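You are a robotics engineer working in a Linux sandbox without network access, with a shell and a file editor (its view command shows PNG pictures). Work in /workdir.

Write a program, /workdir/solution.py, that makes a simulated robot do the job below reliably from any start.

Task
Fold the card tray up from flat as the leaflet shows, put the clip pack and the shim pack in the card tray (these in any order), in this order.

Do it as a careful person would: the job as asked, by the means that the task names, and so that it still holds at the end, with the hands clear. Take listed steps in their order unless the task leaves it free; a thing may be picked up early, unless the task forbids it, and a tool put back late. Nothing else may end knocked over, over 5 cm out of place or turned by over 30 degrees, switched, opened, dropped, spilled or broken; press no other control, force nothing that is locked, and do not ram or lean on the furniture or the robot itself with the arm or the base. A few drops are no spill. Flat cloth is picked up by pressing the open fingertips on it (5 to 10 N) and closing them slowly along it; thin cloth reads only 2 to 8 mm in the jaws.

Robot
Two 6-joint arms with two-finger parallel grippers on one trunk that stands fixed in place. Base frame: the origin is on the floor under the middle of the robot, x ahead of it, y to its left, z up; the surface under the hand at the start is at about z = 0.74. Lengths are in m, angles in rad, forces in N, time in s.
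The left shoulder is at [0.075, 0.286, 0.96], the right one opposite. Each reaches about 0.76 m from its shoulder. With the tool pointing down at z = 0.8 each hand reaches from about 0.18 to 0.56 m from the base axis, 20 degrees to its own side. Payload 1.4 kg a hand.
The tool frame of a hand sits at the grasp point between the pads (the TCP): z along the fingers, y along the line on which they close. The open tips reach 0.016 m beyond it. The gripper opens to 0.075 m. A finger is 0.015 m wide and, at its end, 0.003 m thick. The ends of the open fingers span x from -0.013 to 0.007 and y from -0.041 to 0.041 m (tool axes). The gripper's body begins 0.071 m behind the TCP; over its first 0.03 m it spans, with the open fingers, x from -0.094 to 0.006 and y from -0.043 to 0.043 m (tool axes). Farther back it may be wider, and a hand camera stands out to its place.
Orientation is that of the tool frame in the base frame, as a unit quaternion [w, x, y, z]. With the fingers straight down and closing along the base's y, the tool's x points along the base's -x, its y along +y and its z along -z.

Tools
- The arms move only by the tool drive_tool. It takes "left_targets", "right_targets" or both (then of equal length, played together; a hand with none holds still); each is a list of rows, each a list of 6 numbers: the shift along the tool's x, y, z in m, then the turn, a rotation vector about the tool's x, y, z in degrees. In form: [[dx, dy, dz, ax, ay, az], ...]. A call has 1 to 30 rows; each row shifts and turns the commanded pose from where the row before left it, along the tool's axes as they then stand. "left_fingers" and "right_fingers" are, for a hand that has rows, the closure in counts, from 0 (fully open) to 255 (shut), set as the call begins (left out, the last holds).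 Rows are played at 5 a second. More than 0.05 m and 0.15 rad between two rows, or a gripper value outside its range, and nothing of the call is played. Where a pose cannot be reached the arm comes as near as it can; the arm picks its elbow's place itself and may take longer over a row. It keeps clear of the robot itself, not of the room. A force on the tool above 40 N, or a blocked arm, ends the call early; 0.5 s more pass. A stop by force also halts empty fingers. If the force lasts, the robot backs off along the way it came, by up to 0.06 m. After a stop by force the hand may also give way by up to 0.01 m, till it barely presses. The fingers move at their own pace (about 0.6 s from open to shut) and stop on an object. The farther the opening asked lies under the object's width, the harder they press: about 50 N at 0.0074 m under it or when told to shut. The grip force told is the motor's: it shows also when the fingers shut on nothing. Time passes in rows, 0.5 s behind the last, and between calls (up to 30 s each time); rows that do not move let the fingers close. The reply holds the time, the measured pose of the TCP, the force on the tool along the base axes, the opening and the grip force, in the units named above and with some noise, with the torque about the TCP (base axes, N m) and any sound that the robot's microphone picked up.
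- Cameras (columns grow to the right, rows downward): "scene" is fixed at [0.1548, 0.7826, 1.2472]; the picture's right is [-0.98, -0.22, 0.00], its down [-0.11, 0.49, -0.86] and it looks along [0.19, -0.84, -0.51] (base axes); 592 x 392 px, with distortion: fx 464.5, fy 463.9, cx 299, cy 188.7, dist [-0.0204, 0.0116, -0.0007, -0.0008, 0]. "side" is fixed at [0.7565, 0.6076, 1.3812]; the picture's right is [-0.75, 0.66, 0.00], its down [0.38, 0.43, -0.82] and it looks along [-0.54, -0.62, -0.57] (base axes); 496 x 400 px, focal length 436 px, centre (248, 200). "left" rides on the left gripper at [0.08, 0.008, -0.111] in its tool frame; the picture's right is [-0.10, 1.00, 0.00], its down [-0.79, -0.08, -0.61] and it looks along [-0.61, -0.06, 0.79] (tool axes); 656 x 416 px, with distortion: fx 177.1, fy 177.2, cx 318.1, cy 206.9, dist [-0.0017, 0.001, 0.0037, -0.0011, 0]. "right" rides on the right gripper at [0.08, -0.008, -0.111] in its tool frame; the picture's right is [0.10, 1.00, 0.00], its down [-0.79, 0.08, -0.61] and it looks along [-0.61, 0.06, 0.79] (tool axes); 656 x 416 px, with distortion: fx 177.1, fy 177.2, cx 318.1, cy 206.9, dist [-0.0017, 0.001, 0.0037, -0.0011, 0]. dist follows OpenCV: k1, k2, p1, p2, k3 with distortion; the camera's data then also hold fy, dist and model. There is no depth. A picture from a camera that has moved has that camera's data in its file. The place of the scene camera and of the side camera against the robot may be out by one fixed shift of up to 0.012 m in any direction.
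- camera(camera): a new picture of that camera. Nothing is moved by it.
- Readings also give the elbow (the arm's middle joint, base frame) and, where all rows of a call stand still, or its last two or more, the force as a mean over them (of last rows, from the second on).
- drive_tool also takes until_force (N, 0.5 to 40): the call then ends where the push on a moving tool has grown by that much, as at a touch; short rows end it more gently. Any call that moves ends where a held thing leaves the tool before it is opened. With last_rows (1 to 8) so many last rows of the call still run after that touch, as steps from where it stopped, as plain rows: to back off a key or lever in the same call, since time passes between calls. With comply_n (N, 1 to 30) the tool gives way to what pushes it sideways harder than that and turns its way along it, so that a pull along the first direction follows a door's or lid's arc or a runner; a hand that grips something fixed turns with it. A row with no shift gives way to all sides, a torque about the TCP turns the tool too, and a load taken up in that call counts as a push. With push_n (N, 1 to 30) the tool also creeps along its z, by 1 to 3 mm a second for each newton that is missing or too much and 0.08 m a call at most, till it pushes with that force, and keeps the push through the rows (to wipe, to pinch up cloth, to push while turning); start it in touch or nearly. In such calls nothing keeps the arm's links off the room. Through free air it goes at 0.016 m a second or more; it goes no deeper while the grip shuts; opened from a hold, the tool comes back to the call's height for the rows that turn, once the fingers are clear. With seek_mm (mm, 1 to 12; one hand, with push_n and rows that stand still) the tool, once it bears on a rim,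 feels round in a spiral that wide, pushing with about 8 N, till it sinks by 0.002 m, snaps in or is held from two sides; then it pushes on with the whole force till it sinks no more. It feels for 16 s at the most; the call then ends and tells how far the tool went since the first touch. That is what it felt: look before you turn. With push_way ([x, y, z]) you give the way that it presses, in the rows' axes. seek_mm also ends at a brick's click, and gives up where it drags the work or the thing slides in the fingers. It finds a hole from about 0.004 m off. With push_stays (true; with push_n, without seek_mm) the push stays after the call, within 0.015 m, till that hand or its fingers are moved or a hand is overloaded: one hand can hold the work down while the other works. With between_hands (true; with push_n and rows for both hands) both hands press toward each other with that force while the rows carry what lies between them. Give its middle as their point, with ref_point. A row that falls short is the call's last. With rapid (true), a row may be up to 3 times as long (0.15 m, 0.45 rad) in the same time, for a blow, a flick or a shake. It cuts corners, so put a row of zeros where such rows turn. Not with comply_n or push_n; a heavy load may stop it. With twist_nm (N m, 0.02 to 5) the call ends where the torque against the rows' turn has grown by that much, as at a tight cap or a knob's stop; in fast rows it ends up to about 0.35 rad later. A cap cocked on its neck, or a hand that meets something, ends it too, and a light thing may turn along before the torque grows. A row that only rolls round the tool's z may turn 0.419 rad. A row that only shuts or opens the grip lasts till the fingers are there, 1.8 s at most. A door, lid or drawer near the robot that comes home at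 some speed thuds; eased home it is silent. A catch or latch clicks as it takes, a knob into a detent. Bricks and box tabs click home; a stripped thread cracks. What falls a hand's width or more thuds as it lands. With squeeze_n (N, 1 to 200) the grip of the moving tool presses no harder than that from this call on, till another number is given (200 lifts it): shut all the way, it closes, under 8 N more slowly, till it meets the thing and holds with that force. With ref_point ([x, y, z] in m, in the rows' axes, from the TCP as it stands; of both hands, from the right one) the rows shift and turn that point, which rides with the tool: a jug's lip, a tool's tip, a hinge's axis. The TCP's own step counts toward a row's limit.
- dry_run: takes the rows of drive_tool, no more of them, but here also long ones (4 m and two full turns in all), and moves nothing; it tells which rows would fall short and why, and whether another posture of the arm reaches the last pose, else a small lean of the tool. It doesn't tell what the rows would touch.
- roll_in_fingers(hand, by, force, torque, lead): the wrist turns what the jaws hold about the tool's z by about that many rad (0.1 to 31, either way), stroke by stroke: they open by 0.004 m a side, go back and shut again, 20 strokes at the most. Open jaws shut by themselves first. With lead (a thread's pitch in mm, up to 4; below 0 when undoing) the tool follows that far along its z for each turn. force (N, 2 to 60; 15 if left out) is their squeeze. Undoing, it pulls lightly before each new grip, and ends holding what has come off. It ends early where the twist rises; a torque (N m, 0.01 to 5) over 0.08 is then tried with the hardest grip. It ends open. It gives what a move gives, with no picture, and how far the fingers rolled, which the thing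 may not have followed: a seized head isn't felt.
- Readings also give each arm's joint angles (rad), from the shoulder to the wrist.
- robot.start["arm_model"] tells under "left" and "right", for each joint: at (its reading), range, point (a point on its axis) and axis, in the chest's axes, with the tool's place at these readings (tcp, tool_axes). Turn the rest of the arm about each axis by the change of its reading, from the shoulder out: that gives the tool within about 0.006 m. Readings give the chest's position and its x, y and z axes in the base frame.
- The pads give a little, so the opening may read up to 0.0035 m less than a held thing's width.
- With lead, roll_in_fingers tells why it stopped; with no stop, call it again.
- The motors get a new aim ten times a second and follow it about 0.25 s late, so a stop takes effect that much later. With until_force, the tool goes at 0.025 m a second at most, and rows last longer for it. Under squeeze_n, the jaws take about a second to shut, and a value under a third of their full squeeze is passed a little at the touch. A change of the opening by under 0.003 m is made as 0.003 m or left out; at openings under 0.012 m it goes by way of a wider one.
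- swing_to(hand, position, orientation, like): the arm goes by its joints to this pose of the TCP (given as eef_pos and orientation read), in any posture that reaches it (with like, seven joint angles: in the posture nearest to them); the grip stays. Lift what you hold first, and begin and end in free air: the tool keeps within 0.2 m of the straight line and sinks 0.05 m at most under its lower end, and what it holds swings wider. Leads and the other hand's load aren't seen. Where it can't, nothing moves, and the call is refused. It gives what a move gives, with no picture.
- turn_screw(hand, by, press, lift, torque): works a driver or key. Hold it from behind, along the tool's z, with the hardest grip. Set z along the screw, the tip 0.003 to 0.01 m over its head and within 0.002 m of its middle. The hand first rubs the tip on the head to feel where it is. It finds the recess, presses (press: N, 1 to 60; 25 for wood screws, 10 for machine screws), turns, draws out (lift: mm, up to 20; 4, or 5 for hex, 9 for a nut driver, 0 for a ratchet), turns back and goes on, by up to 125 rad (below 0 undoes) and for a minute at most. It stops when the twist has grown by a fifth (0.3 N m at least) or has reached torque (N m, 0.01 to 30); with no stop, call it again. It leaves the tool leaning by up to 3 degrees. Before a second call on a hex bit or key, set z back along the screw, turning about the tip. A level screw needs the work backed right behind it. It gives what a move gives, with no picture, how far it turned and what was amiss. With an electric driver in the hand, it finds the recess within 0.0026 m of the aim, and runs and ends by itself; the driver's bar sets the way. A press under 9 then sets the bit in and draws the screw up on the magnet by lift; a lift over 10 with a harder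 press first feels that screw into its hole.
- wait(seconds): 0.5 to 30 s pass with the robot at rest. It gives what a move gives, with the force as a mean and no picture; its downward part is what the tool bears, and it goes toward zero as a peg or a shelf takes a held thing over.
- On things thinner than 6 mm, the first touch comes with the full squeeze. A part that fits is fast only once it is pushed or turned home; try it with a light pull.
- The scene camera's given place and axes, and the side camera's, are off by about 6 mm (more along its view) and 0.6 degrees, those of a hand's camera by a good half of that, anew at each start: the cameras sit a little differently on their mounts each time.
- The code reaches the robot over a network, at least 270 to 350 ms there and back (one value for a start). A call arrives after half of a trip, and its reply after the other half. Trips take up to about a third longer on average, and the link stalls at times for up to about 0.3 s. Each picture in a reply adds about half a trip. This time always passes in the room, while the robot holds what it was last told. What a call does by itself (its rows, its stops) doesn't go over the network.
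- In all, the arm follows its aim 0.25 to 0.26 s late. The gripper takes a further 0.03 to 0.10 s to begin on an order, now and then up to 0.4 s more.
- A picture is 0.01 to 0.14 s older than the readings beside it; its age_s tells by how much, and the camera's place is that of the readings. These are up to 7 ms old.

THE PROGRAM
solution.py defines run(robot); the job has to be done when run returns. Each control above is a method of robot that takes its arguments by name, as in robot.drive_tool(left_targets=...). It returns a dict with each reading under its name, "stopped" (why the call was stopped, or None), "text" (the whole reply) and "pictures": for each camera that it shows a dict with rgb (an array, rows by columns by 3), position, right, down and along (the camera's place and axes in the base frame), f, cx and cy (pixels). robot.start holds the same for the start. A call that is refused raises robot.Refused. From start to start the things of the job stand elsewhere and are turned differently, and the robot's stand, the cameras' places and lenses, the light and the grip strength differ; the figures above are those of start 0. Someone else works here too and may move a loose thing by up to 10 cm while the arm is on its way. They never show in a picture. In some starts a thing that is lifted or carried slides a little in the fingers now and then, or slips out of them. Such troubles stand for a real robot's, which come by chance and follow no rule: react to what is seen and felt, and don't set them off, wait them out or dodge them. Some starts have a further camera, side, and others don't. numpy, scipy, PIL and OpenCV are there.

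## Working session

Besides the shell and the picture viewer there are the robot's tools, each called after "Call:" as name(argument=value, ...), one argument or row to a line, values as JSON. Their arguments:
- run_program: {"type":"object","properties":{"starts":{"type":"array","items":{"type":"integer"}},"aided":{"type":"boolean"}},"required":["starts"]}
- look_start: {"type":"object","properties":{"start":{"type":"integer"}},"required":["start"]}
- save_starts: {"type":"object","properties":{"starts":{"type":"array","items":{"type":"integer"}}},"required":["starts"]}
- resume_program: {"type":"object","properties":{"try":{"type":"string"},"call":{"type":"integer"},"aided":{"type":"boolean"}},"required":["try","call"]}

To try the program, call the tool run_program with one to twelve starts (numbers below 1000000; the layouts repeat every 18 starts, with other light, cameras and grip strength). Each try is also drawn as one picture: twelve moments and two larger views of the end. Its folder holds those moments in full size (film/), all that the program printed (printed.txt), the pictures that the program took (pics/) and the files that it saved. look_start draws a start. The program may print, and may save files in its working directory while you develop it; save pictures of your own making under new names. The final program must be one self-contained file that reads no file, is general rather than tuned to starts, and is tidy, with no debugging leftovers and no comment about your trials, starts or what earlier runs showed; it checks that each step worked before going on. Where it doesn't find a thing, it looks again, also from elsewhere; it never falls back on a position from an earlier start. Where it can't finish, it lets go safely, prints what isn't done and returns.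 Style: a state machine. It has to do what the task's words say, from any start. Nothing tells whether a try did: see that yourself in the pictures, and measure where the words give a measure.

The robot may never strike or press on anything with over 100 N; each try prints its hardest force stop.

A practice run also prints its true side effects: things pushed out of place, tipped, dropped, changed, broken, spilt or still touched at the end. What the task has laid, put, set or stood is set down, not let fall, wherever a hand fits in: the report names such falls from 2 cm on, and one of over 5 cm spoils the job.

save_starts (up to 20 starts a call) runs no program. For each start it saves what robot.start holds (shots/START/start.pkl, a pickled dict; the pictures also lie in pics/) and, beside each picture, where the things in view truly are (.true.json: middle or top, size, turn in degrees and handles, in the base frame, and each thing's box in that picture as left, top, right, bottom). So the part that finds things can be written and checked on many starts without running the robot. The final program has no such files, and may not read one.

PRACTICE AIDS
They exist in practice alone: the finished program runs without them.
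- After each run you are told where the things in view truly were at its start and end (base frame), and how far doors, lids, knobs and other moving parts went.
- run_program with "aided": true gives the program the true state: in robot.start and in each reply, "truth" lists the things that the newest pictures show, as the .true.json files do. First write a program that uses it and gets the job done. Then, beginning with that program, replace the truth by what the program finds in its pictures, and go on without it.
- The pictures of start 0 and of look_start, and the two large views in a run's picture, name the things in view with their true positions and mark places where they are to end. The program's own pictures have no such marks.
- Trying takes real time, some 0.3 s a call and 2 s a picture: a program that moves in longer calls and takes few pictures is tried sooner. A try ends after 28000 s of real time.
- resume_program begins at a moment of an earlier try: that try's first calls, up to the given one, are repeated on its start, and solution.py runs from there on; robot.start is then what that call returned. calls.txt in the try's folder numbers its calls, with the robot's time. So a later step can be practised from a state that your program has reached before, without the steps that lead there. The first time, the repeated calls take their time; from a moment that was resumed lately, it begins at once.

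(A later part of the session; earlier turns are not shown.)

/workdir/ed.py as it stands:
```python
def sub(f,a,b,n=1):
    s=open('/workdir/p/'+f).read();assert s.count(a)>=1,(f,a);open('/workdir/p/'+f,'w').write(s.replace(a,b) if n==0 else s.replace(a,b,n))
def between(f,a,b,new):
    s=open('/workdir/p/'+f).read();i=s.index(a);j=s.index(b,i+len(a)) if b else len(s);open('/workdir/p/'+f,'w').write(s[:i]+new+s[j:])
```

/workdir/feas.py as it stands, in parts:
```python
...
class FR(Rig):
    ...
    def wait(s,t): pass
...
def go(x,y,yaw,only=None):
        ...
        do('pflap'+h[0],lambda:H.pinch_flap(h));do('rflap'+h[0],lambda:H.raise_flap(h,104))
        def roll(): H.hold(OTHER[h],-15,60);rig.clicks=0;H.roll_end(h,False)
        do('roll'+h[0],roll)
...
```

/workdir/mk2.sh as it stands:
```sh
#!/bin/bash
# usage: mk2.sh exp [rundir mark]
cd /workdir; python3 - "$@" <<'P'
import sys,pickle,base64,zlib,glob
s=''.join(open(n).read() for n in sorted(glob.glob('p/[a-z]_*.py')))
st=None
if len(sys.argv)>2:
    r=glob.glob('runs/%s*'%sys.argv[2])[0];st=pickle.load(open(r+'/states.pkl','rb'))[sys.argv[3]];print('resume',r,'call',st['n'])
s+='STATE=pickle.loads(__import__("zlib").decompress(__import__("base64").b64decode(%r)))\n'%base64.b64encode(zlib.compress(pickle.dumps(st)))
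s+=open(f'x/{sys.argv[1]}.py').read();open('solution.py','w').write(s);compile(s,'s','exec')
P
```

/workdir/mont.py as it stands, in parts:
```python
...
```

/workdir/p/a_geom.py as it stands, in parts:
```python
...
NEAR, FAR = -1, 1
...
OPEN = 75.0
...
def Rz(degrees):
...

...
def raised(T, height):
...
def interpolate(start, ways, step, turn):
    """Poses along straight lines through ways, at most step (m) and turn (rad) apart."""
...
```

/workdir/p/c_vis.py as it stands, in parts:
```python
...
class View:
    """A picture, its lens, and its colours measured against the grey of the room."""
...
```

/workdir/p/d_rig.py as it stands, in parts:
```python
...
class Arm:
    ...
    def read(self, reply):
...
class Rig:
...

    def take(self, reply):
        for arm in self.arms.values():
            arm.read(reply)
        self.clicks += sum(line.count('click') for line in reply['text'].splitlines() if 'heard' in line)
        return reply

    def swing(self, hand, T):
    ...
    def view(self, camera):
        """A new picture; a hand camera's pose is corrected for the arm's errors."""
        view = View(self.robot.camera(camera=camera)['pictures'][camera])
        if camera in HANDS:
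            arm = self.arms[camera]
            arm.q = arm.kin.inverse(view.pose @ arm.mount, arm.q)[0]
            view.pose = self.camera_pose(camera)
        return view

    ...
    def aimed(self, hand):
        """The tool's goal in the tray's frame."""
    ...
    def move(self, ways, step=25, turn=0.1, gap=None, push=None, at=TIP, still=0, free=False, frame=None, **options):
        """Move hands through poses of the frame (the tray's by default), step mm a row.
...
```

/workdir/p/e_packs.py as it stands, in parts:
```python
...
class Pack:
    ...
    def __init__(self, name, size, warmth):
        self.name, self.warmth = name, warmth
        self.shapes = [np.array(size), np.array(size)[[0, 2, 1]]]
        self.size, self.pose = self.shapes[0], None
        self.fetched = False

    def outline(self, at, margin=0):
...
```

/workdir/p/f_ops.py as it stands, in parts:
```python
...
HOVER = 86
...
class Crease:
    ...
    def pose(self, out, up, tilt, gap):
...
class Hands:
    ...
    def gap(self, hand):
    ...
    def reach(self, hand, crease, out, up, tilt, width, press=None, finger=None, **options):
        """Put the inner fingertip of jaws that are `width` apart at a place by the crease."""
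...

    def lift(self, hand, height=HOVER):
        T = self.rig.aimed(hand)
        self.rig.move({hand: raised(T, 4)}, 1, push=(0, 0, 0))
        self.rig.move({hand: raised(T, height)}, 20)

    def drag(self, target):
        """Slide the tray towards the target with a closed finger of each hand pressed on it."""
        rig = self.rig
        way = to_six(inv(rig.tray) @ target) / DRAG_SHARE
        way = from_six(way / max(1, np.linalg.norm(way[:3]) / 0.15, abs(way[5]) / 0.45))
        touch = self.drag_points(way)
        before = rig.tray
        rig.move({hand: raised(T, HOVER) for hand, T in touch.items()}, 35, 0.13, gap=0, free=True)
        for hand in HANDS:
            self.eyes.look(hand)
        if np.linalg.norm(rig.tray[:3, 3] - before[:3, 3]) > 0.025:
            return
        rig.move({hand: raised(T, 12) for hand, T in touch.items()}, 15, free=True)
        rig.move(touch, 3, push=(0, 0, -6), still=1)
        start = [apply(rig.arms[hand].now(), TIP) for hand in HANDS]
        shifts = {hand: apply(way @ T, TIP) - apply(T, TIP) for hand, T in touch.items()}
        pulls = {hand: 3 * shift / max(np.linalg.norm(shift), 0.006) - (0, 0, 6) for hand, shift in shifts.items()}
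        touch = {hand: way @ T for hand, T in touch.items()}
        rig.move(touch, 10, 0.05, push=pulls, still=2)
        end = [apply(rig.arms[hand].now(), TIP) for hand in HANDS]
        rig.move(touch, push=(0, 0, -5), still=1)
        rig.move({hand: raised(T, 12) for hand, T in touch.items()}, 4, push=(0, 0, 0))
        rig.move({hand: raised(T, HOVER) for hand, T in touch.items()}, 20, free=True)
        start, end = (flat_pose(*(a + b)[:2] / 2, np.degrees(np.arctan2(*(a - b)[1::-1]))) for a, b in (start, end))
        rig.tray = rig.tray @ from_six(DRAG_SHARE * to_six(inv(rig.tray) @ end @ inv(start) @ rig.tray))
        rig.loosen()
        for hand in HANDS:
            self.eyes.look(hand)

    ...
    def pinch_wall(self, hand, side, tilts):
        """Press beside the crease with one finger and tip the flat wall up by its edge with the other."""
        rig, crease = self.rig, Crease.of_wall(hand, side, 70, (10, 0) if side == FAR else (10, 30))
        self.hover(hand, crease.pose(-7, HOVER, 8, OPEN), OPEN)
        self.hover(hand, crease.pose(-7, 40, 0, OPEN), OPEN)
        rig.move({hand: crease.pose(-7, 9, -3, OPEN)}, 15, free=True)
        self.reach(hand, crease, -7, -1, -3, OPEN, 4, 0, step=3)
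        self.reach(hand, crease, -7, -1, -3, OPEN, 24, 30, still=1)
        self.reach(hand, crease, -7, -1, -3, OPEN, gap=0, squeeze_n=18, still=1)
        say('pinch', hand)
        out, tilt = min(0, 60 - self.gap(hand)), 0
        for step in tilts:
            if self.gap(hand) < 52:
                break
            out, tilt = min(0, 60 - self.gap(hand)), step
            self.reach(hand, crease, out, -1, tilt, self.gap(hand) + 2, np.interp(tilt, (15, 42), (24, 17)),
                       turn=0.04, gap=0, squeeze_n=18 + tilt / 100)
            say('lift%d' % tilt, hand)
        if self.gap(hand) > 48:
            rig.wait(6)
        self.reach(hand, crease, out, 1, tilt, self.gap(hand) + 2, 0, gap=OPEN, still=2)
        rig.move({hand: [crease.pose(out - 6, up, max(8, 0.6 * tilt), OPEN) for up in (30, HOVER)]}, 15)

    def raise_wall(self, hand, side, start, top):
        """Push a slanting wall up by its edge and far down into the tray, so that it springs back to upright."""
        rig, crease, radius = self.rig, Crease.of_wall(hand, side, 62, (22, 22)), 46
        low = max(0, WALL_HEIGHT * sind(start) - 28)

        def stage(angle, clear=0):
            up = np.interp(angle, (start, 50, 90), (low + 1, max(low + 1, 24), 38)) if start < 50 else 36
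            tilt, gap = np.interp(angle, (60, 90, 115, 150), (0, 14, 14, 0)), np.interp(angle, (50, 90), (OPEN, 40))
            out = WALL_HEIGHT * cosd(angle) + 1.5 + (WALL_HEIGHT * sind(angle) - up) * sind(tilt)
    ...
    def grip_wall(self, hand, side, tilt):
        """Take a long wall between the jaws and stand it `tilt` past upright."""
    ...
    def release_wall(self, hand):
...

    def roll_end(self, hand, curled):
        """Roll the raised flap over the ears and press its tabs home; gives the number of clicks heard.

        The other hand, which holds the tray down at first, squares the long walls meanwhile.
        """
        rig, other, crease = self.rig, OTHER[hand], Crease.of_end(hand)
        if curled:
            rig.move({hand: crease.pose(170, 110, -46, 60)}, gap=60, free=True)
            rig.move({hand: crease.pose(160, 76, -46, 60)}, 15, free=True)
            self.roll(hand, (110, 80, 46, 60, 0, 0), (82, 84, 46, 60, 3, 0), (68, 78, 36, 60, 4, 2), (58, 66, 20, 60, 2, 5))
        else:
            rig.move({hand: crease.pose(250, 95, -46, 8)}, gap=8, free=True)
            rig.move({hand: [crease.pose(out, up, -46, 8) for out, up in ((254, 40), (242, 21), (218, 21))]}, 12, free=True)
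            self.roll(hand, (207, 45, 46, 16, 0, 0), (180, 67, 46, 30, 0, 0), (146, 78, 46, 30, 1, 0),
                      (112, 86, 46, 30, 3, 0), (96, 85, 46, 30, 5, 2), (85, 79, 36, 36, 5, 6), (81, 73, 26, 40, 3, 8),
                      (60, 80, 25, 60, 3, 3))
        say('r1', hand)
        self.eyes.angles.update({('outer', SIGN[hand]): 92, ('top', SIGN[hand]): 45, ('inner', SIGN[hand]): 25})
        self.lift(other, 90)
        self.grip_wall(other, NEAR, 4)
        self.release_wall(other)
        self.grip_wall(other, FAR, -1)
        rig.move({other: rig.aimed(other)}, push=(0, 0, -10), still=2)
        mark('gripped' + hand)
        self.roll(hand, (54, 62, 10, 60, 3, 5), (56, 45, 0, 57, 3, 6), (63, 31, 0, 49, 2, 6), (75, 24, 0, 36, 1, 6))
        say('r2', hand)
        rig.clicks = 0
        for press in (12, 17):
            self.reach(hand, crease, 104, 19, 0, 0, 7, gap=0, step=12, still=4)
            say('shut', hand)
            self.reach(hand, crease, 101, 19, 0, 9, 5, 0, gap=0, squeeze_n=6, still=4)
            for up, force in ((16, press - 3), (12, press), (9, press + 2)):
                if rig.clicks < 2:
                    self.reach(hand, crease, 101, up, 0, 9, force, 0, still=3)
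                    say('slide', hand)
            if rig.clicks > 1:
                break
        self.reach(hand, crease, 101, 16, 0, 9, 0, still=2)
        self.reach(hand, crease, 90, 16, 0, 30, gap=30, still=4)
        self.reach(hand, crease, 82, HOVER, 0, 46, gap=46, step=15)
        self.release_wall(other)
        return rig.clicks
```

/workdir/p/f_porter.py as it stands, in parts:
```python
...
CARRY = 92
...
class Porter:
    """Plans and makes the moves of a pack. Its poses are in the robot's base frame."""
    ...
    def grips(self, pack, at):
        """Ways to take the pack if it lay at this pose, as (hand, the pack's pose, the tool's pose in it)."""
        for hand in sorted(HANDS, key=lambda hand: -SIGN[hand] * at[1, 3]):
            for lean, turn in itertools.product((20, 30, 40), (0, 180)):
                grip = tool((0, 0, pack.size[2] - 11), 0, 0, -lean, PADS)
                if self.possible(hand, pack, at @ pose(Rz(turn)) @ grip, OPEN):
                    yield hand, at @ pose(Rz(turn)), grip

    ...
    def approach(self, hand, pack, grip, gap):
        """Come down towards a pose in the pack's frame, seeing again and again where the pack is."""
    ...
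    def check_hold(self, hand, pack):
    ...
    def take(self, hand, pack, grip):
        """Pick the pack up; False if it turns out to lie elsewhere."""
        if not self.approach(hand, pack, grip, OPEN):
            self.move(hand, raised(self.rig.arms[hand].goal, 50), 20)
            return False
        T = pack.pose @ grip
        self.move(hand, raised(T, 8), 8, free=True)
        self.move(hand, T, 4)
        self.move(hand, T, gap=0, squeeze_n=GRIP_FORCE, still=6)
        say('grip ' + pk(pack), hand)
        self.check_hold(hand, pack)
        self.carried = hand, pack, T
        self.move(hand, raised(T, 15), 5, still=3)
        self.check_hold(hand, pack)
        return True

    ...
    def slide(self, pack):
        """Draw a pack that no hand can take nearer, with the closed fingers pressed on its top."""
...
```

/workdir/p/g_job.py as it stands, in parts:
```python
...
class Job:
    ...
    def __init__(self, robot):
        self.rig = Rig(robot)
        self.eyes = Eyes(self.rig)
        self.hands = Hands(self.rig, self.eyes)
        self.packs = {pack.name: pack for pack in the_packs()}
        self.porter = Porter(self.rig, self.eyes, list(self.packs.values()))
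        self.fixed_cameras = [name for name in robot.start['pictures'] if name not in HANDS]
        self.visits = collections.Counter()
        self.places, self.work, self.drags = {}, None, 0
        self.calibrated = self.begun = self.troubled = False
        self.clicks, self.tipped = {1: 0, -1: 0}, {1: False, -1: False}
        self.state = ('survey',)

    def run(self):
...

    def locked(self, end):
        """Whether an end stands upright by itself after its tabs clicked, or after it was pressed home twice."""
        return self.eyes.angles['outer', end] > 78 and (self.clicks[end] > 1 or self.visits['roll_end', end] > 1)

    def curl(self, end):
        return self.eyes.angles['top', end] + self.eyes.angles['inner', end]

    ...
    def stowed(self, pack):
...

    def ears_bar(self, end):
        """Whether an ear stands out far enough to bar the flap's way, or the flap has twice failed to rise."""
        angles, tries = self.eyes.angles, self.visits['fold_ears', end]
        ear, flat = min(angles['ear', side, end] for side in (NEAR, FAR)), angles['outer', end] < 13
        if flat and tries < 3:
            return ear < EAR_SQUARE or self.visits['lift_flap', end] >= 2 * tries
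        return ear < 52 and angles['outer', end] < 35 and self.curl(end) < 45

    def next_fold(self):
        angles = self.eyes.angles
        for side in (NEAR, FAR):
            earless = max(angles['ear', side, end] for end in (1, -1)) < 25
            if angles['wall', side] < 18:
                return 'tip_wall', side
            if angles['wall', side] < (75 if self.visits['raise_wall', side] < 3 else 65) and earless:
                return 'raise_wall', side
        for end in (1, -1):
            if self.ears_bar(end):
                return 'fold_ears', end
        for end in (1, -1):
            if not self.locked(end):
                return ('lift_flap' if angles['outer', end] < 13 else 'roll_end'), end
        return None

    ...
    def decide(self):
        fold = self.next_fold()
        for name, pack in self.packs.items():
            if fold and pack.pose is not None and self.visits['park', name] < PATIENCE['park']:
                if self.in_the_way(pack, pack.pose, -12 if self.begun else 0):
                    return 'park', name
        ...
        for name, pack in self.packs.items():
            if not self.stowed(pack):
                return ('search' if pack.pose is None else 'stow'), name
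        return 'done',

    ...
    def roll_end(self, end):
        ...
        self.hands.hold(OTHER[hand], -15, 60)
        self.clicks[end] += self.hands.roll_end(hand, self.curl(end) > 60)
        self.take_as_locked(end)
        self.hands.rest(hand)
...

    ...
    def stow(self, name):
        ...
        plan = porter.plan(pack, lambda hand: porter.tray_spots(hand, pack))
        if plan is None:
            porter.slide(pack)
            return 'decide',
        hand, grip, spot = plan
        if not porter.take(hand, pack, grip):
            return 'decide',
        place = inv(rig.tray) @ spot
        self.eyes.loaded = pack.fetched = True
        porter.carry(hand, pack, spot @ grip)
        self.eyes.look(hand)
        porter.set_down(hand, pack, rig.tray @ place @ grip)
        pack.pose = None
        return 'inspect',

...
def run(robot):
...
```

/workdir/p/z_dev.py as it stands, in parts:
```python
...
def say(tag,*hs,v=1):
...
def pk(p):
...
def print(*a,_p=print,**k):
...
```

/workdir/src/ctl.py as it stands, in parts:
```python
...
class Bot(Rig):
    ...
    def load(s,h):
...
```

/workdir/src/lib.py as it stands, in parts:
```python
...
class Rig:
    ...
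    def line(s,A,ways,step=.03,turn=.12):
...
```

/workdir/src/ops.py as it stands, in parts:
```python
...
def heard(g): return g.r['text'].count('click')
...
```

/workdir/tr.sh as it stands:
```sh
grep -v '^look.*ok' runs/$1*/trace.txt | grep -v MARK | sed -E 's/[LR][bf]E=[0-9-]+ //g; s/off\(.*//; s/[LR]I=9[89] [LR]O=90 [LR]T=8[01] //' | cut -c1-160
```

```bash
cd /workdir && grep -n -B12 -A3 corrcoef p/c_vis.py; python3 - <<'P'
from ed import *
# clicks
sub('d_rig.py',"""    def take(self, reply):
        for arm in self.arms.values():
            arm.read(reply)
        self.clicks += sum(line.count('click') for line in reply['text'].splitlines() if 'heard' in line)
        return reply
""","""    def listen(self, reply):
        self.clicks += sum(line.count('click') for line in reply.get('text', '').splitlines() if 'heard' in line)
        return reply

    def take(self, reply):
        for arm in self.arms.values():
            arm.read(reply)
        return self.listen(reply)
""")
sub('d_rig.py',"View(self.robot.camera(camera=camera)['pictures'][camera])","View(self.listen(self.robot.camera(camera=camera))['pictures'][camera])")
sub('f_ops.py','''    def roll_end(self, hand, curled):
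        """Roll the raised flap over the ears and press its tabs home; gives the number of clicks heard.

        The other hand, which holds the tray down at first, squares the long walls meanwhile.
''','''    def roll_end(self, hand, curled, held, clicks):
        """Roll the raised flap over the ears and press its tabs home, till so many clicks have been heard in all.

        The other hand, which holds the tray down at first, squares the long walls and keeps hold of one.
''')
sub('f_ops.py',"self.grip_wall(other, NEAR, 4)","self.grip_wall(other, -held, 4)")
sub('f_ops.py',"self.grip_wall(other, FAR, -1)","self.grip_wall(other, held, -1)")
sub('f_ops.py',"        rig.clicks = 0\n","")
sub('f_ops.py',"if rig.clicks < 2:","if rig.clicks < clicks:")
sub('f_ops.py',"if rig.clicks > 1:","if rig.clicks >= clicks:")
sub('f_ops.py',"        self.release_wall(other)\n        return rig.clicks\n","        self.release_wall(other)\n")
sub('g_job.py',"self.clicks, self.tipped = {1: 0, -1: 0}, {1: False, -1: False}","self.clicks_due, self.tipped = {}, {1: False, -1: False}")
between('g_job.py',"    def locked(","    def curl(",'''    def clicked(self, end):
        return self.rig.clicks >= self.clicks_due.get(end, np.inf)

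    def locked(self, end):
        """Whether an end stands upright by itself after its tabs clicked, or after it was pressed home three times."""
        return self.eyes.angles['outer', end] > 78 and (self.clicked(end) or self.visits['roll_end', end] > 2)

''')
sub('g_job.py',"""        self.clicks[end] += self.hands.roll_end(hand, self.curl(end) > 60)
""","""        again = end in self.clicks_due
        held = min((FAR, NEAR), key=lambda side: self.eyes.angles['wall', side]) if again else FAR
        if not again or self.clicked(end):
            self.clicks_due[end] = self.rig.clicks + 2
        self.hands.roll_end(hand, self.curl(end) > 60, held, self.clicks_due[end])
""")
sub('g_job.py',"""            earless = max(angles['ear', side, end] for end in (1, -1)) < 25
            if angles['wall', side] < 18:
                return 'tip_wall', side
            if angles['wall', side] < (75 if self.visits['raise_wall', side] < 3 else 65) and earless:
""","""            if angles['wall', side] < 18:
                return 'tip_wall', side
            if self.wall_slack(side):
""")
sub('g_job.py',"    def ears_bar(",'''    def wall_slack(self, side):
        """Whether a long wall whose ears are still flat leans out too far; less is asked of it with every try."""
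        angles = self.eyes.angles
        last = side == FAR or angles['wall', FAR] < 18
        least = max(65, 86 - 7 * self.visits['raise_wall', side]) if last else 65
        return angles['wall', side] < least and max(angles['ear', side, end] for end in (1, -1)) < 25

    def ears_bar(''')
between('f_ops.py',"        out, tilt = min(0, 60 - self.gap(hand)), 0\n","    def raise_wall(","""        for tilt in tilts:
            if self.gap(hand) > 52:
                out = min(0, 60 - self.gap(hand))
                self.reach(hand, crease, out, -1, tilt, self.gap(hand) + 2, np.interp(tilt, (15, 42), (24, 17)),
                           turn=0.04, gap=0, squeeze_n=18 + tilt / 100)
                say('lift%d' % tilt, hand)
        if self.gap(hand) <= 52:
            return self.lift(hand, gap=OPEN)
        rig.wait(6)
        self.reach(hand, crease, out, 1, tilt, self.gap(hand) + 2, 0, gap=OPEN, still=2)
        rig.move({hand: [crease.pose(out - 6, up, max(8, 0.6 * tilt), OPEN) for up in (30, HOVER)]}, 15)

""")
between('f_ops.py',"    def lift(","    def drag(","""    def lift(self, hand, height=HOVER, gap=None):
        T = self.rig.aimed(hand)
        self.rig.move({hand: raised(T, 4)}, 1, push=(0, 0, 0))
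        self.rig.move({hand: raised(T, height)}, 20, gap=gap)

""")
P
sed -i 's/rig.clicks=0;H.roll_end(h,False)/H.roll_end(h,False,FAR,2)/' feas.py
grep -h -E '^lift(22|42)' runs/07[5-9]*/trace.txt runs/08*/trace.txt | grep -o ' w[0-9]*' | sort | uniq -c | tr '\n' ' '; cat x/all2.py; grep roll_end runs/080_start62/trace.txt
```

```text
135-        x, y, _ = points[used].T
136-        eye = inv(T)[:3, 3]
137-        gz = (gx * (x - eye[0]) + gy * (y - eye[1])) / eye[2]
138-        J = np.stack([gx, gy, gz, gz * y, -gz * x, gy * x - gx * y, -wanted[used], -np.ones(len(x)), -x, -y], 1)
139-        error = (wanted - seen)[used]
140-        trust = 10 / (1 + ((points[used] - eye) ** 2).sum(1) / 0.15 ** 2)
141-        weight = trust
142-        for _ in range(3):
143-            information = (J.T * weight) @ J + np.diag([prior[0] ** -2] * 3 + [prior[1] ** -2] * 3 + [10, 10, 1, 1])
144-            change = np.linalg.solve(information, (J.T * weight) @ error)
145-            weight = trust / (1 + ((error - J @ change) / 0.15) ** 2)
146-        T = T @ from_six(change)
147:    return T, np.nan_to_num(np.corrcoef(seen[used], wanted[used])[0, 1]), information[:6, :6]
148-
149-
150-def find_fingertip(view, guess, along):
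      1  w2       1  w36       1  w40       1  w43       1  w44       1  w45       1  w47       2  w48       2  w50       9  w56      13  w57      31  w58      32  w59 def job(J):
    J.troubled=False
    J.run()
MARK roll_end489 (1,)
MARK roll_end550 (1,)
MARK roll_end645 (-1,)
```

```bash
cd /workdir && python3 - <<'P'
from ed import *
between('f_ops.py',"        for tilt in tilts:\n            if self.gap(hand) > 52:","        self.reach(hand, crease, out, 1, tilt","""        out, tilt = min(0, 60 - self.gap(hand)), 0
        for step in tilts:
            if self.gap(hand) < 52:
                break
            out, tilt = min(0, 60 - self.gap(hand)), step
            self.reach(hand, crease, out, -1, tilt, self.gap(hand) + 2, np.interp(tilt, (15, 42), (24, 17)),
                       turn=0.04, gap=0, squeeze_n=18 + tilt / 100)
            say('lift%d' % tilt, hand)
        if self.gap(hand) < 48:
            return self.lift(hand, gap=OPEN)
        rig.wait(6)
""")
sub('c_vis.py',"    return T, np.nan_to_num(np.corrcoef(seen[used], wanted[used])[0, 1]), information[:6, :6]\n",
"""    (a, both), (_, b) = np.cov(seen[used], wanted[used])
    return T, both / np.sqrt(a * b + 1e-12), information[:6, :6]
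""")
P
grep -h -E '^lift(22|42).* w(3|4|50)' runs/07[5-9]*/trace.txt runs/08*/trace.txt | sed -E 's/off.*//;s/e\(.*\) w/w/' | cut -c1-80
cat > x/all3.py <<'P'
def job(J):
    J.clicks_due={1:2};J.rig.clicks=0
    J.run()
P
./mk2.sh all3 080_start62 roll_end550
```

```text
lift22 100 l p(-91 70 7) w40.3 | f=2 tray(405 83 1) 
lift22 111 r p(-94 -69 8) w43.8 | f=2 tray(384 -23 2) 
lift22 100 r p(-96 -69 10) w50.9 | f=2 tray(391 -40 0) 
lift22 207 r p(91 -67 5) w44.8 | b=3 f=81 tray(407 -40 7) 
lift22 110 r p(-94 -68 8) w45.1 |  tray(392 68 15) 
lift22 249 l p(85 67 2) w36.4 | LfE=-13 RfE=-13 f=87 tray(392 68 15) 
lift22 122 r p(-95 -70 9) w50.1 | f=2 tray(401 45 6) 
lift22 122 r p(-92 -70 8) w47.4 | f=2 tray(401 40 6) 
lift22 229 l p(86 68 2) w48.0 | b=3 f=82 tray(407 44 9) 
lift22 217 l p(87 67 2) w48.6 | b=2 f=76 tray(411 61 -1) 
resume runs/080_start62 call 550
```

```bash
cd /workdir && python3 - <<'P'
from ed import *
sub('f_ops.py',"if self.gap(hand) < 48:","if self.gap(hand) < 52:")
P
./mk2.sh all3 080_start62 roll_end550
```

```text
resume runs/080_start62 call 550
```

Call:
resume_program(
  try="080_start62",
  call=550,
  aided=true,
)

```text
start 62: the program ran to its end; ended at 1663 s after 204 calls; force stops 0; side effects: none; picture: runs/081_start62/film.png
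truly, at the start (base frame, m): card tray middle [0.414, 0.068, 0.741], turned -117.0 degrees; clip pack middle [0.532, 0.338, 0.753], turned -13.0 degrees; card tray inside top [0.417, 0.066, 0.743], turned -117.0 degrees; shim pack middle [0.445, -0.287, 0.751], turned 75.0 degrees; card tray right front ear middle [0.267, -0.008, 0.741], turned to 0.0 degrees (shut 90.0, open 0.0); card tray right wall top middle [0.335, -0.088, 0.741], turned to 0.0 degrees (shut 90.0, open 0.0); card tray right inner wall middle [0.319, -0.118, 0.741], turned to 0.0 degrees (shut 90.0, open 0.0); card tray right outer wall middle [0.35, -0.057, 0.741], turned to 0.0 degrees (shut 90.0, open 0.0); card tray right back ear middle [0.439, -0.096, 0.741], turned to 0.0 degrees (shut 90.0, open 0.0); card tray front wall middle [0.326, 0.113, 0.741], turned to 0.0 degrees (shut 90.0, open 0.0); card tray back wall middle [0.501, 0.023, 0.741], turned to 0.0 degrees (shut 90.0, open 0.0); card tray left front ear middle [0.389, 0.232, 0.741], turned to 0.0 degrees (shut 90.0, open 0.0); card tray left outer wall middle [0.477, 0.193, 0.741], turned to 0.0 degrees (shut 90.0, open 0.0); card tray left inner wall middle [0.509, 0.254, 0.741], turned to 0.0 degrees (shut 90.0, open 0.0); card tray left back ear middle [0.561, 0.144, 0.741], turned to 0.0 degrees (shut 90.0, open 0.0); card tray left wall top middle [0.493, 0.224, 0.741], turned to 0.0 degrees (shut 90.0, open 0.0)
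truly, at the end (base frame, m): card tray middle [0.402, 0.054, 0.741], turned -92.0 degrees; clip pack middle [0.394, 0.098, 0.756], turned -92.0 degrees; card tray inside top [0.406, 0.054, 0.743], turned -92.0 degrees; shim pack middle [0.388, 0.012, 0.754], turned 88.0 degrees; card tray left wall top middle [0.406, 0.16, 0.805], turned to 78.6 degrees (shut 90.0, open 0.0); card tray left front ear middle [0.37, 0.161, 0.771], turned to 89.6 degrees (shut 90.0, open 0.0); card tray left outer wall middle [0.406, 0.163, 0.773], turned to 89.7 degrees (shut 90.0, open 0.0); card tray left inner wall middle [0.406, 0.156, 0.775], turned to 100.6 degrees (shut 90.0, open 0.0); card tray left back ear middle [0.443, 0.158, 0.771], turned to 89.6 degrees (shut 90.0, open 0.0); card tray front wall middle [0.336, 0.057, 0.773], turned to 90.6 degrees (shut 90.0, open 0.0); card tray right wall top middle [0.397, -0.051, 0.805], turned to 81.1 degrees (shut 90.0, open 0.0); card tray right front ear middle [0.361, -0.049, 0.771], turned to 89.6 degrees (shut 90.0, open 0.0); card tray right outer wall middle [0.397, -0.054, 0.773], turned to 89.6 degrees (shut 90.0, open 0.0); card tray right inner wall middle [0.398, -0.047, 0.774], turned to 98.2 degrees (shut 90.0, open 0.0); card tray right back ear middle [0.434, -0.052, 0.771], turned to 89.6 degrees (shut 90.0, open 0.0); card tray back wall middle [0.468, 0.052, 0.773], turned to 90.4 degrees (shut 90.0, open 0.0)
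truly, parts that move: card tray right front ear turns from 90 (shut) to 0 (open) degrees: 0 at the start, -1.3 to 146.8 on the way, 89.6 at the end; card tray right wall top turns from 90 (shut) to 0 (open) degrees: 0 at the start, -0.1 to 99.6 on the way, 81.1 at the end; card tray right inner wall turns from 90 (shut) to 0 (open) degrees: 0 at the start, -0.1 to 108.8 on the way, 98.2 at the end; card tray right outer wall turns from 90 (shut) to 0 (open) degrees: 0 at the start, -0.1 to 90.4 on the way, 89.6 at the end; card tray right back ear turns from 90 (shut) to 0 (open) degrees: 0 at the start, -1.7 to 141.4 on the way, 89.6 at the end; card tray front wall turns from 90 (shut) to 0 (open) degrees: 0 at the start, 0 to 132.9 on the way, 90.6 at the end; card tray back wall turns from 90 (shut) to 0 (open) degrees: 0 at the start, 0 to 135.2 on the way, 90.4 at the end; card tray left front ear turns from 90 (shut) to 0 (open) degrees: 0 at the start, -1.3 to 144.3 on the way, 89.6 at the end
* The tray is folded and both packs are in it.
```

```bash
cd /workdir && python3 sm.py 081; bash tr.sh 081 | head -18 | cut -c1-120; cat p/a_geom.py | head -60; python3 - <<'P'
import pickle,glob,numpy as np
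# any movement of things by 'someone' and slides in the fingers, over recent runs
for rr in sorted(glob.glob('/workdir/runs/07[3-9]*')+glob.glob('/workdir/runs/080*')):
    try: d=pickle.load(open(rr+'/log.pkl','rb'))
    except Exception: continue
    last={};out=[]
    for e in d['log']:
        tr=e.get('truth') or e.get('r',{}).get('truth') or []
        for t in tr:
            if t['name'] in('clip pack','shim pack','card tray'):
                c=np.array(t['centre']);k=t['name']
                if k in last and np.linalg.norm(c-last[k])>.025 and max(c[2],last[k][2])<.757 and k!='card tray': out.append('%s@%d:%.0f'%(k[:4],e['n'],1000*np.linalg.norm(c-last[k])))
                last[k]=c
    print(rr[14:],*out,end=' | ')
P
```

```text
081_start62 roll+ ** lift- roll- ** stowC stowS OK lookfail 0
roll 560 l p(-7 133 55) e(-1 2 -3) F(5 2 -3) w59.8 | LI=100 LO=90 LT=80 b=88 f=84 tray(407 40 -1) 
roll 561 l p(-9 97 62) e(-3 -6 -1) F(5 2 -2) w59.8 | LI=100 LO=90 LT=80 b=88 f=84 tray(407 40 -1) 
roll 562 l p(-8 83 58) e(-2 -9 -2) F(-0 1 -3) w59.8 | LI=100 LO=90 LT=80 b=85 f=84 tray(407 40 -1) 
roll 563 l p(-7 87 47) e(-1 0 -9) F(-4 1 0) w59.8 | LI=100 LO=90 LT=80 b=85 f=84 tray(407 40 -1) 
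r1 563 l p(-7 87 47) e(-1 0 -9) F(-4 1 0) w59.8 | LI=100 LO=90 LT=80 b=85 f=84 tray(407 40 -1) 
grip 570 r p(66 -66 23) e(-0 -4 -1) F(5 2 -1) w2.1 | LI=100 LO=90 LT=80 b=88 f=84 tray(408 44 -2) TILT6 
grip 577 r p(-71 -63 23) e(-4 -1 -1) F(-4 -3 2) w2.1 | LI=100 LO=90 LT=80 b=84 f=90 tray(399 47 -1) 
roll 579 l p(-5 81 49) e(1 -2 -8) F(-5 3 1) w60.2 | LI=100 LO=90 LT=80 b=84 f=89 tray(400 47 -1) 
roll 580 l p(-4 82 37) e(2 -2 -8) F(-4 3 2) w57.0 | LI=100 LO=90 LT=80 b=84 f=89 tray(400 47 -1) 
  ! 581 heard: click, click
roll 581 l p(-9 89 19) e(-3 1 -12) F(-0 -0 2) w49.3 | LI=100 LO=90 LT=80 b=87 f=89 tray(400 46 -1) 
roll 582 l p(-10 96 13) e(-4 3 -11) F(0 -1 3) w36.0 | LI=100 LO=90 LT=80 b=88 f=89 tray(400 46 -1) 
r2 582 l p(-10 96 13) e(-4 3 -11) F(0 -1 3) w36.0 | LI=100 LO=90 LT=80 b=88 f=89 tray(400 46 -1) 
shut 583 l p(-9 105 13) e(-3 1 -6) F(4 -3 5) w8.4 | LI=102 LO=90 LT=79 b=88 f=89 tray(400 46 -1) 
M 599 W 91 89 E 84 91 94 72 L 99 66 83 R 0 0 0 <- T W 90 88 E 90 76 90 75 L 90 79 101 R 0 -0 0 tray(400 46 -1) 
pinch 613 r p(-7 -202 -5) e(-1 -4 -2) F(2 2 20) w71.1 | LI=101 LO=90 LT=79 b=88 f=90 tray(399 49 -2) 
lift 616 r p(-7 -200 10) e(-1 -6 -3) F(-2 -3 20) w63.3 | LI=101 LO=90 LT=79 RI=23 RT=8 b=88 f=90 tray(399 49 -2) 
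p0 623 r p(-4 -199 16) e(2 -8 -1) F(4 -2 -0) w50.0 | LI=101 LO=90 LT=79 RI=10 RO=2 b=88 f=90 tray(399 49 -2) 
"""Fold the card tray up from its blank, then put the clip pack and the shim pack into it.

Poses are 4x4 matrices in metres. The tray's frame lies in the middle of the top face of its
base, with X across the tray (away from the robot), Y along it (to the left) and Z up.
Points of the tray are written in millimetres and angles in degrees.
"""
import collections
import contextlib
import itertools

import cv2
import numpy as np
from scipy.optimize import least_squares, minimize
from scipy.spatial.transform import Rotation

HANDS = ('left', 'right')
SIGN = {'left': 1, 'right': -1}
OTHER = {'left': 'right', 'right': 'left'}
HAND_AT = {1: 'left', -1: 'right'}
NEAR, FAR = -1, 1
TABLE = 0.74
CARD = 0.003
DOWN = np.diag([-1.0, 1.0, -1.0])
TIP = (0.0, 0.0, 0.016)
OPEN = 75.0


class Trouble(Exception):
    """A step went wrong in a way that calls for letting go and looking again."""


# ---------------------------------------------------------------- geometry

def pose(R=np.eye(3), p=(0, 0, 0)):
    T = np.eye(4)
    T[:3, :3], T[:3, 3] = R, p
    return T


def rot(vector):
    return Rotation.from_rotvec(vector).as_matrix()


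def rotvec(R):
    return Rotation.from_matrix(R).as_rotvec()


def Rx(degrees):
    return rot([np.radians(degrees), 0, 0])


def Ry(degrees):
    return rot([0, np.radians(degrees), 0])


def Rz(degrees):
    return rot([0, 0, np.radians(degrees)])


def sind(degrees):
073_start0 | 073_start19 | 073_start21 | 073_start31 shim@564:70 | 074_start19 clip@655:54 clip@666:72 | 075_start11 | 075_start14 | 075_start15 | 075_start22 | 075_start23 | 075_start7 | 076_start23 | 077_start12 | 077_start16 | 077_start17 | 077_start41 | 077_start6 clip@529:51 | 078_start23 clip@1167:128 clip@1179:73 | 078_start41 | 079_start41 clip@737:180 clip@749:79 | 080_start55 clip@530:67 | 080_start56 | 080_start57 | 080_start58 | 080_start62 | 080_start63 | 080_start64 | 080_start67 shim@522:70 | 
```

```bash
cd /workdir && cat > jumps.py <<'P'
import pickle,glob,sys,numpy as np,re
for rr in sorted(sum([glob.glob('/workdir/runs/%s*'%a) for a in sys.argv[1:]],[])):
    try: d=pickle.load(open(rr+'/log.pkl','rb'));S=pickle.load(open(rr+'/states.pkl','rb'))
    except Exception: continue
    marks=sorted((s['n'],k) for k,s in S.items());last={};out=[]
    for e in d['log']:
        tr=e.get('truth') or e.get('r',{}).get('truth') or []
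        st=re.sub(r'\d+','',([k for n,k in marks if n<e['n']] or ['?'])[-1])
        for t in tr:
            if t['name'] in('clip pack','shim pack','card tray'):
                c=np.array(t['centre']);k=t['name']
                if k in last and np.linalg.norm(c-last[k])>.022 and max(c[2],last[k][2])<.757 and not(k=='card tray' and st=='centre'): out.append('%s@%d/%s:%.0f'%(k[:4],e['n'],st,1000*np.linalg.norm(c-last[k])))
                last[k]=c
    if out: print(rr[14:],*out,end=' | ')
P
python3 jumps.py 04 05 06 07 08 2>&1 | cut -c1-2500; ls runs | wc -l;  ls runs | sed 's/.*start//' | sort -n | uniq | tr '\n' ' '
```

```text
061_start16 card@23/survey:52 | 062_start16 card@23/?:56 | 068_start0 card@23/?:60 | 068_start13 card@23/?:79 | 068_start2 card@23/?:92 | 069_start13 card@333/raise_:32 card@373/raise_:33 | 071_start10 card@23/?:51 | 071_start2 card@23/?:94 | 071_start9 card@23/?:46 | 072_start1 card@585/roll_end:66 card@708/roll_end:63 | 072_start13 clip@534/stow:55 | 072_start5 card@18/park:82 shim@30/centre:68 shim@42/centre:24 shim@483/recover:764 | 073_start31 shim@564/stow:70 | 074_start19 clip@655/stow:54 clip@666/stow:72 | 075_start15 card@193/tip_wall:24 | 075_start22 card@273/recover:39 | 077_start6 card@184/tip_wall:26 clip@529/stow:51 | 078_start23 clip@1167/stow:128 clip@1179/stow:73 | 079_start41 clip@737/stow:180 clip@749/stow:79 | 080_start55 clip@530/stow:67 | 080_start67 shim@522/stow:70 | 
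111
0 1 2 3 5 6 7 8 9 10 11 12 13 14 15 16 17 19 21 22 23 31 41 55 56 57 58 62 63 64 67 
```

```bash
cd /workdir && cat > x/drop.py <<'P'
SHARES={'clip pack':[0.35],'shim pack':[0.87]}
_carry=Porter.carry
def carry(self,hand,pack,T):
    if SHARES[pack.name]:
        k=SHARES[pack.name].pop(0);up=self.rig.arms[hand].goal.copy();up[2,3]=T[2,3]+CARRY/1000;self.move(hand,up,18)
        P=interpolate(up,[raised(T,CARRY)],0.005,0.02);self.move(hand,P[int(k*len(P))],22,0.1,free=True)
        self.move(hand,self.rig.arms[hand].goal,gap=62,still=4);self.move(hand,self.rig.arms[hand].goal,gap=0,squeeze_n=14,still=6);say('DROP '+pk(pack),hand)
        self.move(hand,raised(T,CARRY),22,0.1,free=True);self.check_hold(hand,pack)
    _carry(self,hand,pack,T)
Porter.carry=carry
def job(J): J.run()
P
grep 'MARK stow' runs/081_start62/trace.txt runs/080_start63/trace.txt; ./mk2.sh drop 081_start62 $(grep 'MARK stow' runs/081_start62/trace.txt | head -1 | awk '{print $2}')
```

```text
runs/081_start62/trace.txt:MARK stow692 ('clip pack',)
runs/081_start62/trace.txt:MARK stow722 ('shim pack',)
runs/080_start63/trace.txt:MARK stow481 ('clip pack',)
runs/080_start63/trace.txt:MARK stow512 ('shim pack',)
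resume runs/081_start62 call 692
```

Call:
resume_program(
  try="081_start62",
  call=692,
  aided=true,
)

```text
start 62: the program ran to its end; ended at 1727 s after 93 calls; force stops 0; side effects: ct shims was dropped, not set down; shim pack was let fall 6 cm into its place; picture: runs/082_start62/film.png
truly, at the start (base frame, m): card tray middle [0.414, 0.068, 0.741], turned -117.0 degrees; clip pack middle [0.532, 0.338, 0.753], turned -13.0 degrees; card tray inside top [0.417, 0.066, 0.743], turned -117.0 degrees; shim pack middle [0.445, -0.287, 0.751], turned 75.0 degrees; card tray right front ear middle [0.267, -0.008, 0.741], turned to 0.0 degrees (shut 90.0, open 0.0); card tray right wall top middle [0.335, -0.088, 0.741], turned to 0.0 degrees (shut 90.0, open 0.0); card tray right inner wall middle [0.319, -0.118, 0.741], turned to 0.0 degrees (shut 90.0, open 0.0); card tray right outer wall middle [0.35, -0.057, 0.741], turned to 0.0 degrees (shut 90.0, open 0.0); card tray right back ear middle [0.439, -0.096, 0.741], turned to 0.0 degrees (shut 90.0, open 0.0); card tray front wall middle [0.326, 0.113, 0.741], turned to 0.0 degrees (shut 90.0, open 0.0); card tray back wall middle [0.501, 0.023, 0.741], turned to 0.0 degrees (shut 90.0, open 0.0); card tray left front ear middle [0.389, 0.232, 0.741], turned to 0.0 degrees (shut 90.0, open 0.0); card tray left outer wall middle [0.477, 0.193, 0.741], turned to 0.0 degrees (shut 90.0, open 0.0); card tray left inner wall middle [0.509, 0.254, 0.741], turned to 0.0 degrees (shut 90.0, open 0.0); card tray left back ear middle [0.561, 0.144, 0.741], turned to 0.0 degrees (shut 90.0, open 0.0); card tray left wall top middle [0.493, 0.224, 0.741], turned to 0.0 degrees (shut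 90.0, open 0.0)
truly, at the end (base frame, m): card tray middle [0.402, 0.054, 0.741], turned -93.0 degrees; clip pack middle [0.394, 0.097, 0.756], turned -92.0 degrees; card tray inside top [0.406, 0.054, 0.743], turned -93.0 degrees; shim pack middle [0.392, -0.021, 0.77], turned 41.0 degrees; card tray left wall top middle [0.407, 0.159, 0.805], turned to 78.6 degrees (shut 90.0, open 0.0); card tray left outer wall middle [0.407, 0.162, 0.773], turned to 89.7 degrees (shut 90.0, open 0.0); card tray left inner wall middle [0.407, 0.155, 0.775], turned to 100.6 degrees (shut 90.0, open 0.0); card tray front wall middle [0.336, 0.057, 0.773], turned to 90.6 degrees (shut 90.0, open 0.0); card tray right wall top middle [0.398, -0.051, 0.805], turned to 82.2 degrees (shut 90.0, open 0.0); card tray right outer wall middle [0.398, -0.055, 0.773], turned to 89.6 degrees (shut 90.0, open 0.0); card tray right inner wall middle [0.398, -0.047, 0.774], turned to 97.1 degrees (shut 90.0, open 0.0); card tray right back ear middle [0.434, -0.053, 0.771], turned to 89.6 degrees (shut 90.0, open 0.0); card tray back wall middle [0.468, 0.051, 0.773], turned to 90.4 degrees (shut 90.0, open 0.0)
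truly, parts that move: card tray right front ear turns from 90 (shut) to 0 (open) degrees: 0 at the start, 0 to 90 on the way, 89.6 at the end; card tray right wall top turns from 90 (shut) to 0 (open) degrees: 0 at the start, -0.1 to 99.6 on the way, 82.2 at the end; card tray right inner wall turns from 90 (shut) to 0 (open) degrees: 0 at the start, -0.1 to 108.8 on the way, 97.1 at the end; card tray right outer wall turns from 90 (shut) to 0 (open) degrees: 0 at the start, -0.1 to 90.4 on the way, 89.6 at the end; card tray right back ear turns from 90 (shut) to 0 (open) degrees: 0 at the start, 0 to 90 on the way, 89.6 at the end; card tray front wall turns from 90 (shut) to 0 (open) degrees: 0 at the start, 0 to 90.7 on the way, 90.6 at the end; card tray back wall turns from 90 (shut) to 0 (open) degrees: 0 at the start, 0 to 90.5 on the way, 90.4 at the end; card tray left front ear turns from 90 (shut) to 0 (open) degrees: 0 at the start, 0 to 89.8 on the way, 89.6 at the end
TROUBLE stow: the clip pack is not in the jaws
TROUBLE stow: the shim pack is not in the jaws
* The tray is folded and both packs are in it.
```

```bash
cd /workdir && python3 sm.py 082; grep -E '^(DROP|see|low|open)' runs/082*/trace.txt | sed 's/ |.*//' | cut -c1-110; python3 mont.py 082 -4 0.75
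```

```text
082_start62 stowC [TROUBLE stow: the clip pack is not in the jaws] RECOVER stowC stowS [TROUBLE stow: the shim pack is not in the jaws] RECOVER OK lookfail 0
see clip pack m14 (512 342 739 78) T(532 338 740 77 0) 695 l p(119 286 96) e(0 -1 -0) F(-6 -0 0) w74.9
see clip pack m13 (512 343 738 78) T(532 338 740 77 0) 697 l p(117 292 45) e(-2 1 -3) F(-1 -0 1) w74.9
DROP (512 343 738 78) T(483 253 740 52 0) 706 l p(79 203 101) e(2 -0 1) F(4 -1 -1) w0.0
see clip pack m14 (463 255 739 52) T(483 253 740 52 0) 726 l p(73 202 95) e(0 2 -1) F(-7 2 -0) w74.9
see clip pack m12 (464 256 738 52) T(483 253 740 52 0) 728 l p(70 203 46) e(-4 0 -2) F(0 -0 1) w74.9
low (464 256 738 52) T(393 98 754 -2 1) 738 l p(-7 42 18) e(-3 0 -3) F(-0 -0 0) w51.4
open (464 256 738 52) T(394 97 743 -2 0) 742 l p(-4 41 3) e(-1 -1 -1) F(2 -1 0) w65.5
see shim pack m6 (417 -398 737 -14) T(424 -402 740 -15 0) 756 r p(53 -474 83) e(3 -2 1) F(-5 2 -0) w74.9
see shim pack m6 (418 -397 737 -14) T(424 -402 740 -15 0) 758 r p(48 -454 40) e(1 -0 -2) F(0 0 2) w74.9
DROP (418 -397 737 -14) T(392 -21 743 -49 90) 767 r p(1 -90 94) e(-2 2 -1) F(-1 -1 0) w0.0
```

View /workdir/v/a.png

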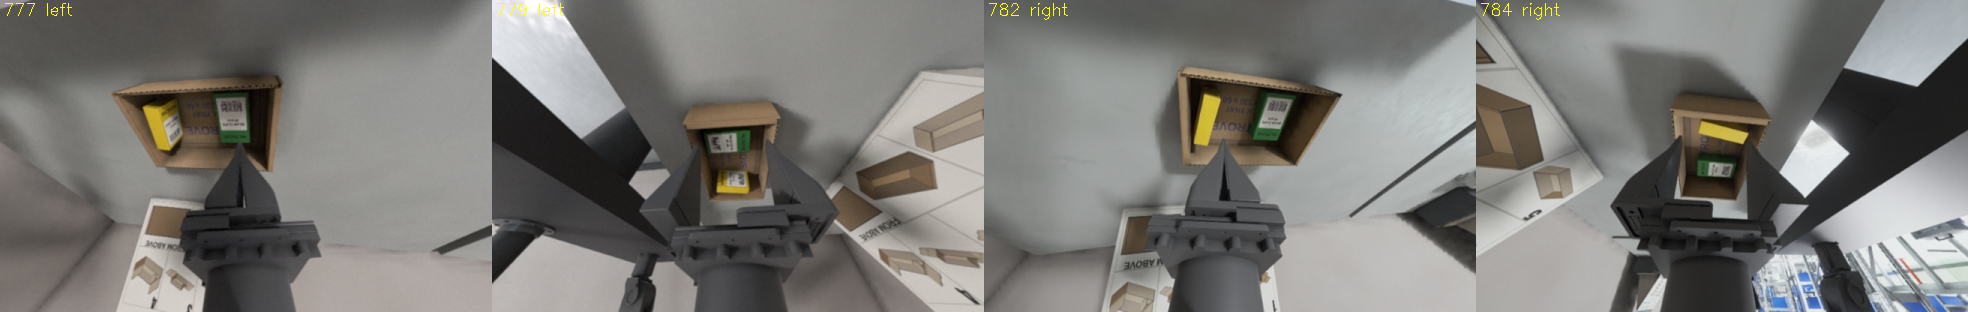

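```bash
cd /workdir && python3 - <<'P'
from ed import *
sub('e_packs.py',"        self.fetched = False\n","""        self.fetched = self.laid = False

    def opening(self):
        return min(OPEN, self.size[1] + 23)
""")
sub('f_porter.py',"at @ pose(Rz(turn)) @ grip, OPEN):","at @ pose(Rz(turn)) @ grip, pack.opening()):")
sub('f_porter.py',"self.approach(hand, pack, grip, OPEN)","self.approach(hand, pack, grip, pack.opening())")
sub('g_job.py',"""            if not self.stowed(pack):
                return ('search'""","""            if not self.stowed(pack) or (not pack.laid and self.visits['stow', name] < 6):
                return ('search'""")
sub('g_job.py',"""        if plan is None:
            porter.slide(pack)
            return 'decide',
""","""        if plan is None:
            if not self.stowed(pack):
                porter.slide(pack)
            return 'decide',
""")
sub('g_job.py',"        self.eyes.loaded = pack.fetched = True\n","        self.eyes.loaded, pack.fetched, pack.laid = True, True, False\n")
sub('g_job.py',"        pack.pose = None\n        return 'inspect',","        pack.pose, pack.laid = None, True\n        return 'inspect',")
P
cat > x/laid.py <<'P'
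def job(J):
    J.packs['clip pack'].laid=True;J.packs['shim pack'].laid=False
    J.run()
P
grep MARK runs/082*/trace.txt | tail -3; ./mk2.sh laid 082_start62 $(grep 'MARK inspect' runs/082*/trace.txt | tail -1 | awk '{print $2}')
```

```text
MARK recover768 ()
MARK inspect774 ()
MARK end ()
resume runs/082_start62 call 774
```

Call:
resume_program(
  try="082_start62",
  call=774,
  aided=true,
)

```text
start 62: the program ran to its end; ended at 1727 s after 11 calls; force stops 0; side effects: ct shims was dropped, not set down; shim pack was let fall 6 cm into its place; picture: runs/083_start62/film.png
truly, at the start (base frame, m): card tray middle [0.414, 0.068, 0.741], turned -117.0 degrees; clip pack middle [0.532, 0.338, 0.753], turned -13.0 degrees; card tray inside top [0.417, 0.066, 0.743], turned -117.0 degrees; shim pack middle [0.445, -0.287, 0.751], turned 75.0 degrees; card tray right front ear middle [0.267, -0.008, 0.741], turned to 0.0 degrees (shut 90.0, open 0.0); card tray right wall top middle [0.335, -0.088, 0.741], turned to 0.0 degrees (shut 90.0, open 0.0); card tray right inner wall middle [0.319, -0.118, 0.741], turned to 0.0 degrees (shut 90.0, open 0.0); card tray right outer wall middle [0.35, -0.057, 0.741], turned to 0.0 degrees (shut 90.0, open 0.0); card tray right back ear middle [0.439, -0.096, 0.741], turned to 0.0 degrees (shut 90.0, open 0.0); card tray front wall middle [0.326, 0.113, 0.741], turned to 0.0 degrees (shut 90.0, open 0.0); card tray back wall middle [0.501, 0.023, 0.741], turned to 0.0 degrees (shut 90.0, open 0.0); card tray left front ear middle [0.389, 0.232, 0.741], turned to 0.0 degrees (shut 90.0, open 0.0); card tray left outer wall middle [0.477, 0.193, 0.741], turned to 0.0 degrees (shut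 90.0, open 0.0); card tray left inner wall middle [0.509, 0.254, 0.741], turned to 0.0 degrees (shut 90.0, open 0.0); card tray left back ear middle [0.561, 0.144, 0.741], turned to 0.0 degrees (shut 90.0, open 0.0); card tray left wall top middle [0.493, 0.224, 0.741], turned to 0.0 degrees (shut 90.0, open 0.0)
truly, at the end (base frame, m): card tray middle [0.402, 0.054, 0.741], turned -93.0 degrees; clip pack middle [0.394, 0.097, 0.756], turned -92.0 degrees; card tray inside top [0.406, 0.054, 0.743], turned -93.0 degrees; shim pack middle [0.392, -0.021, 0.77], turned 41.0 degrees; card tray left wall top middle [0.407, 0.159, 0.805], turned to 78.6 degrees (shut 90.0, open 0.0); card tray left outer wall middle [0.407, 0.162, 0.773], turned to 89.7 degrees (shut 90.0, open 0.0); card tray left inner wall middle [0.407, 0.155, 0.775], turned to 100.6 degrees (shut 90.0, open 0.0); card tray front wall middle [0.336, 0.057, 0.773], turned to 90.6 degrees (shut 90.0, open 0.0); card tray right wall top middle [0.398, -0.051, 0.805], turned to 82.2 degrees (shut 90.0, open 0.0); card tray right outer wall middle [0.398, -0.055, 0.773], turned to 89.6 degrees (shut 90.0, open 0.0); card tray right inner wall middle [0.398, -0.047, 0.774], turned to 97.1 degrees (shut 90.0, open 0.0); card tray right back ear middle [0.434, -0.053, 0.771], turned to 89.6 degrees (shut 90.0, open 0.0); card tray back wall middle [0.468, 0.051, 0.773], turned to 90.4 degrees (shut 90.0, open 0.0)
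truly, parts that move: card tray right front ear turns from 90 (shut) to 0 (open) degrees: 0 at the start, 0 to 0 on the way, 0 at the end; card tray right wall top turns from 90 (shut) to 0 (open) degrees: 0 at the start, 0 to 82.2 on the way, 82.2 at the end; card tray right inner wall turns from 90 (shut) to 0 (open) degrees: 0 at the start, 0 to 98.2 on the way, 97.1 at the end; card tray right outer wall turns from 90 (shut) to 0 (open) degrees: 0 at the start, 0 to 89.6 on the way, 89.6 at the end; card tray right back ear turns from 90 (shut) to 0 (open) degrees: 0 at the start, 0 to 89.6 on the way, 89.6 at the end; card tray front wall turns from 90 (shut) to 0 (open) degrees: 0 at the start, 0 to 90.6 on the way, 90.6 at the end; card tray back wall turns from 90 (shut) to 0 (open) degrees: 0 at the start, 0 to 90.4 on the way, 90.4 at the end; card tray left front ear turns from 90 (shut) to 0 (open) degrees: 0 at the start, 0 to 0 on the way, 0 at the end
* The tray is folded and both packs are in it.
```

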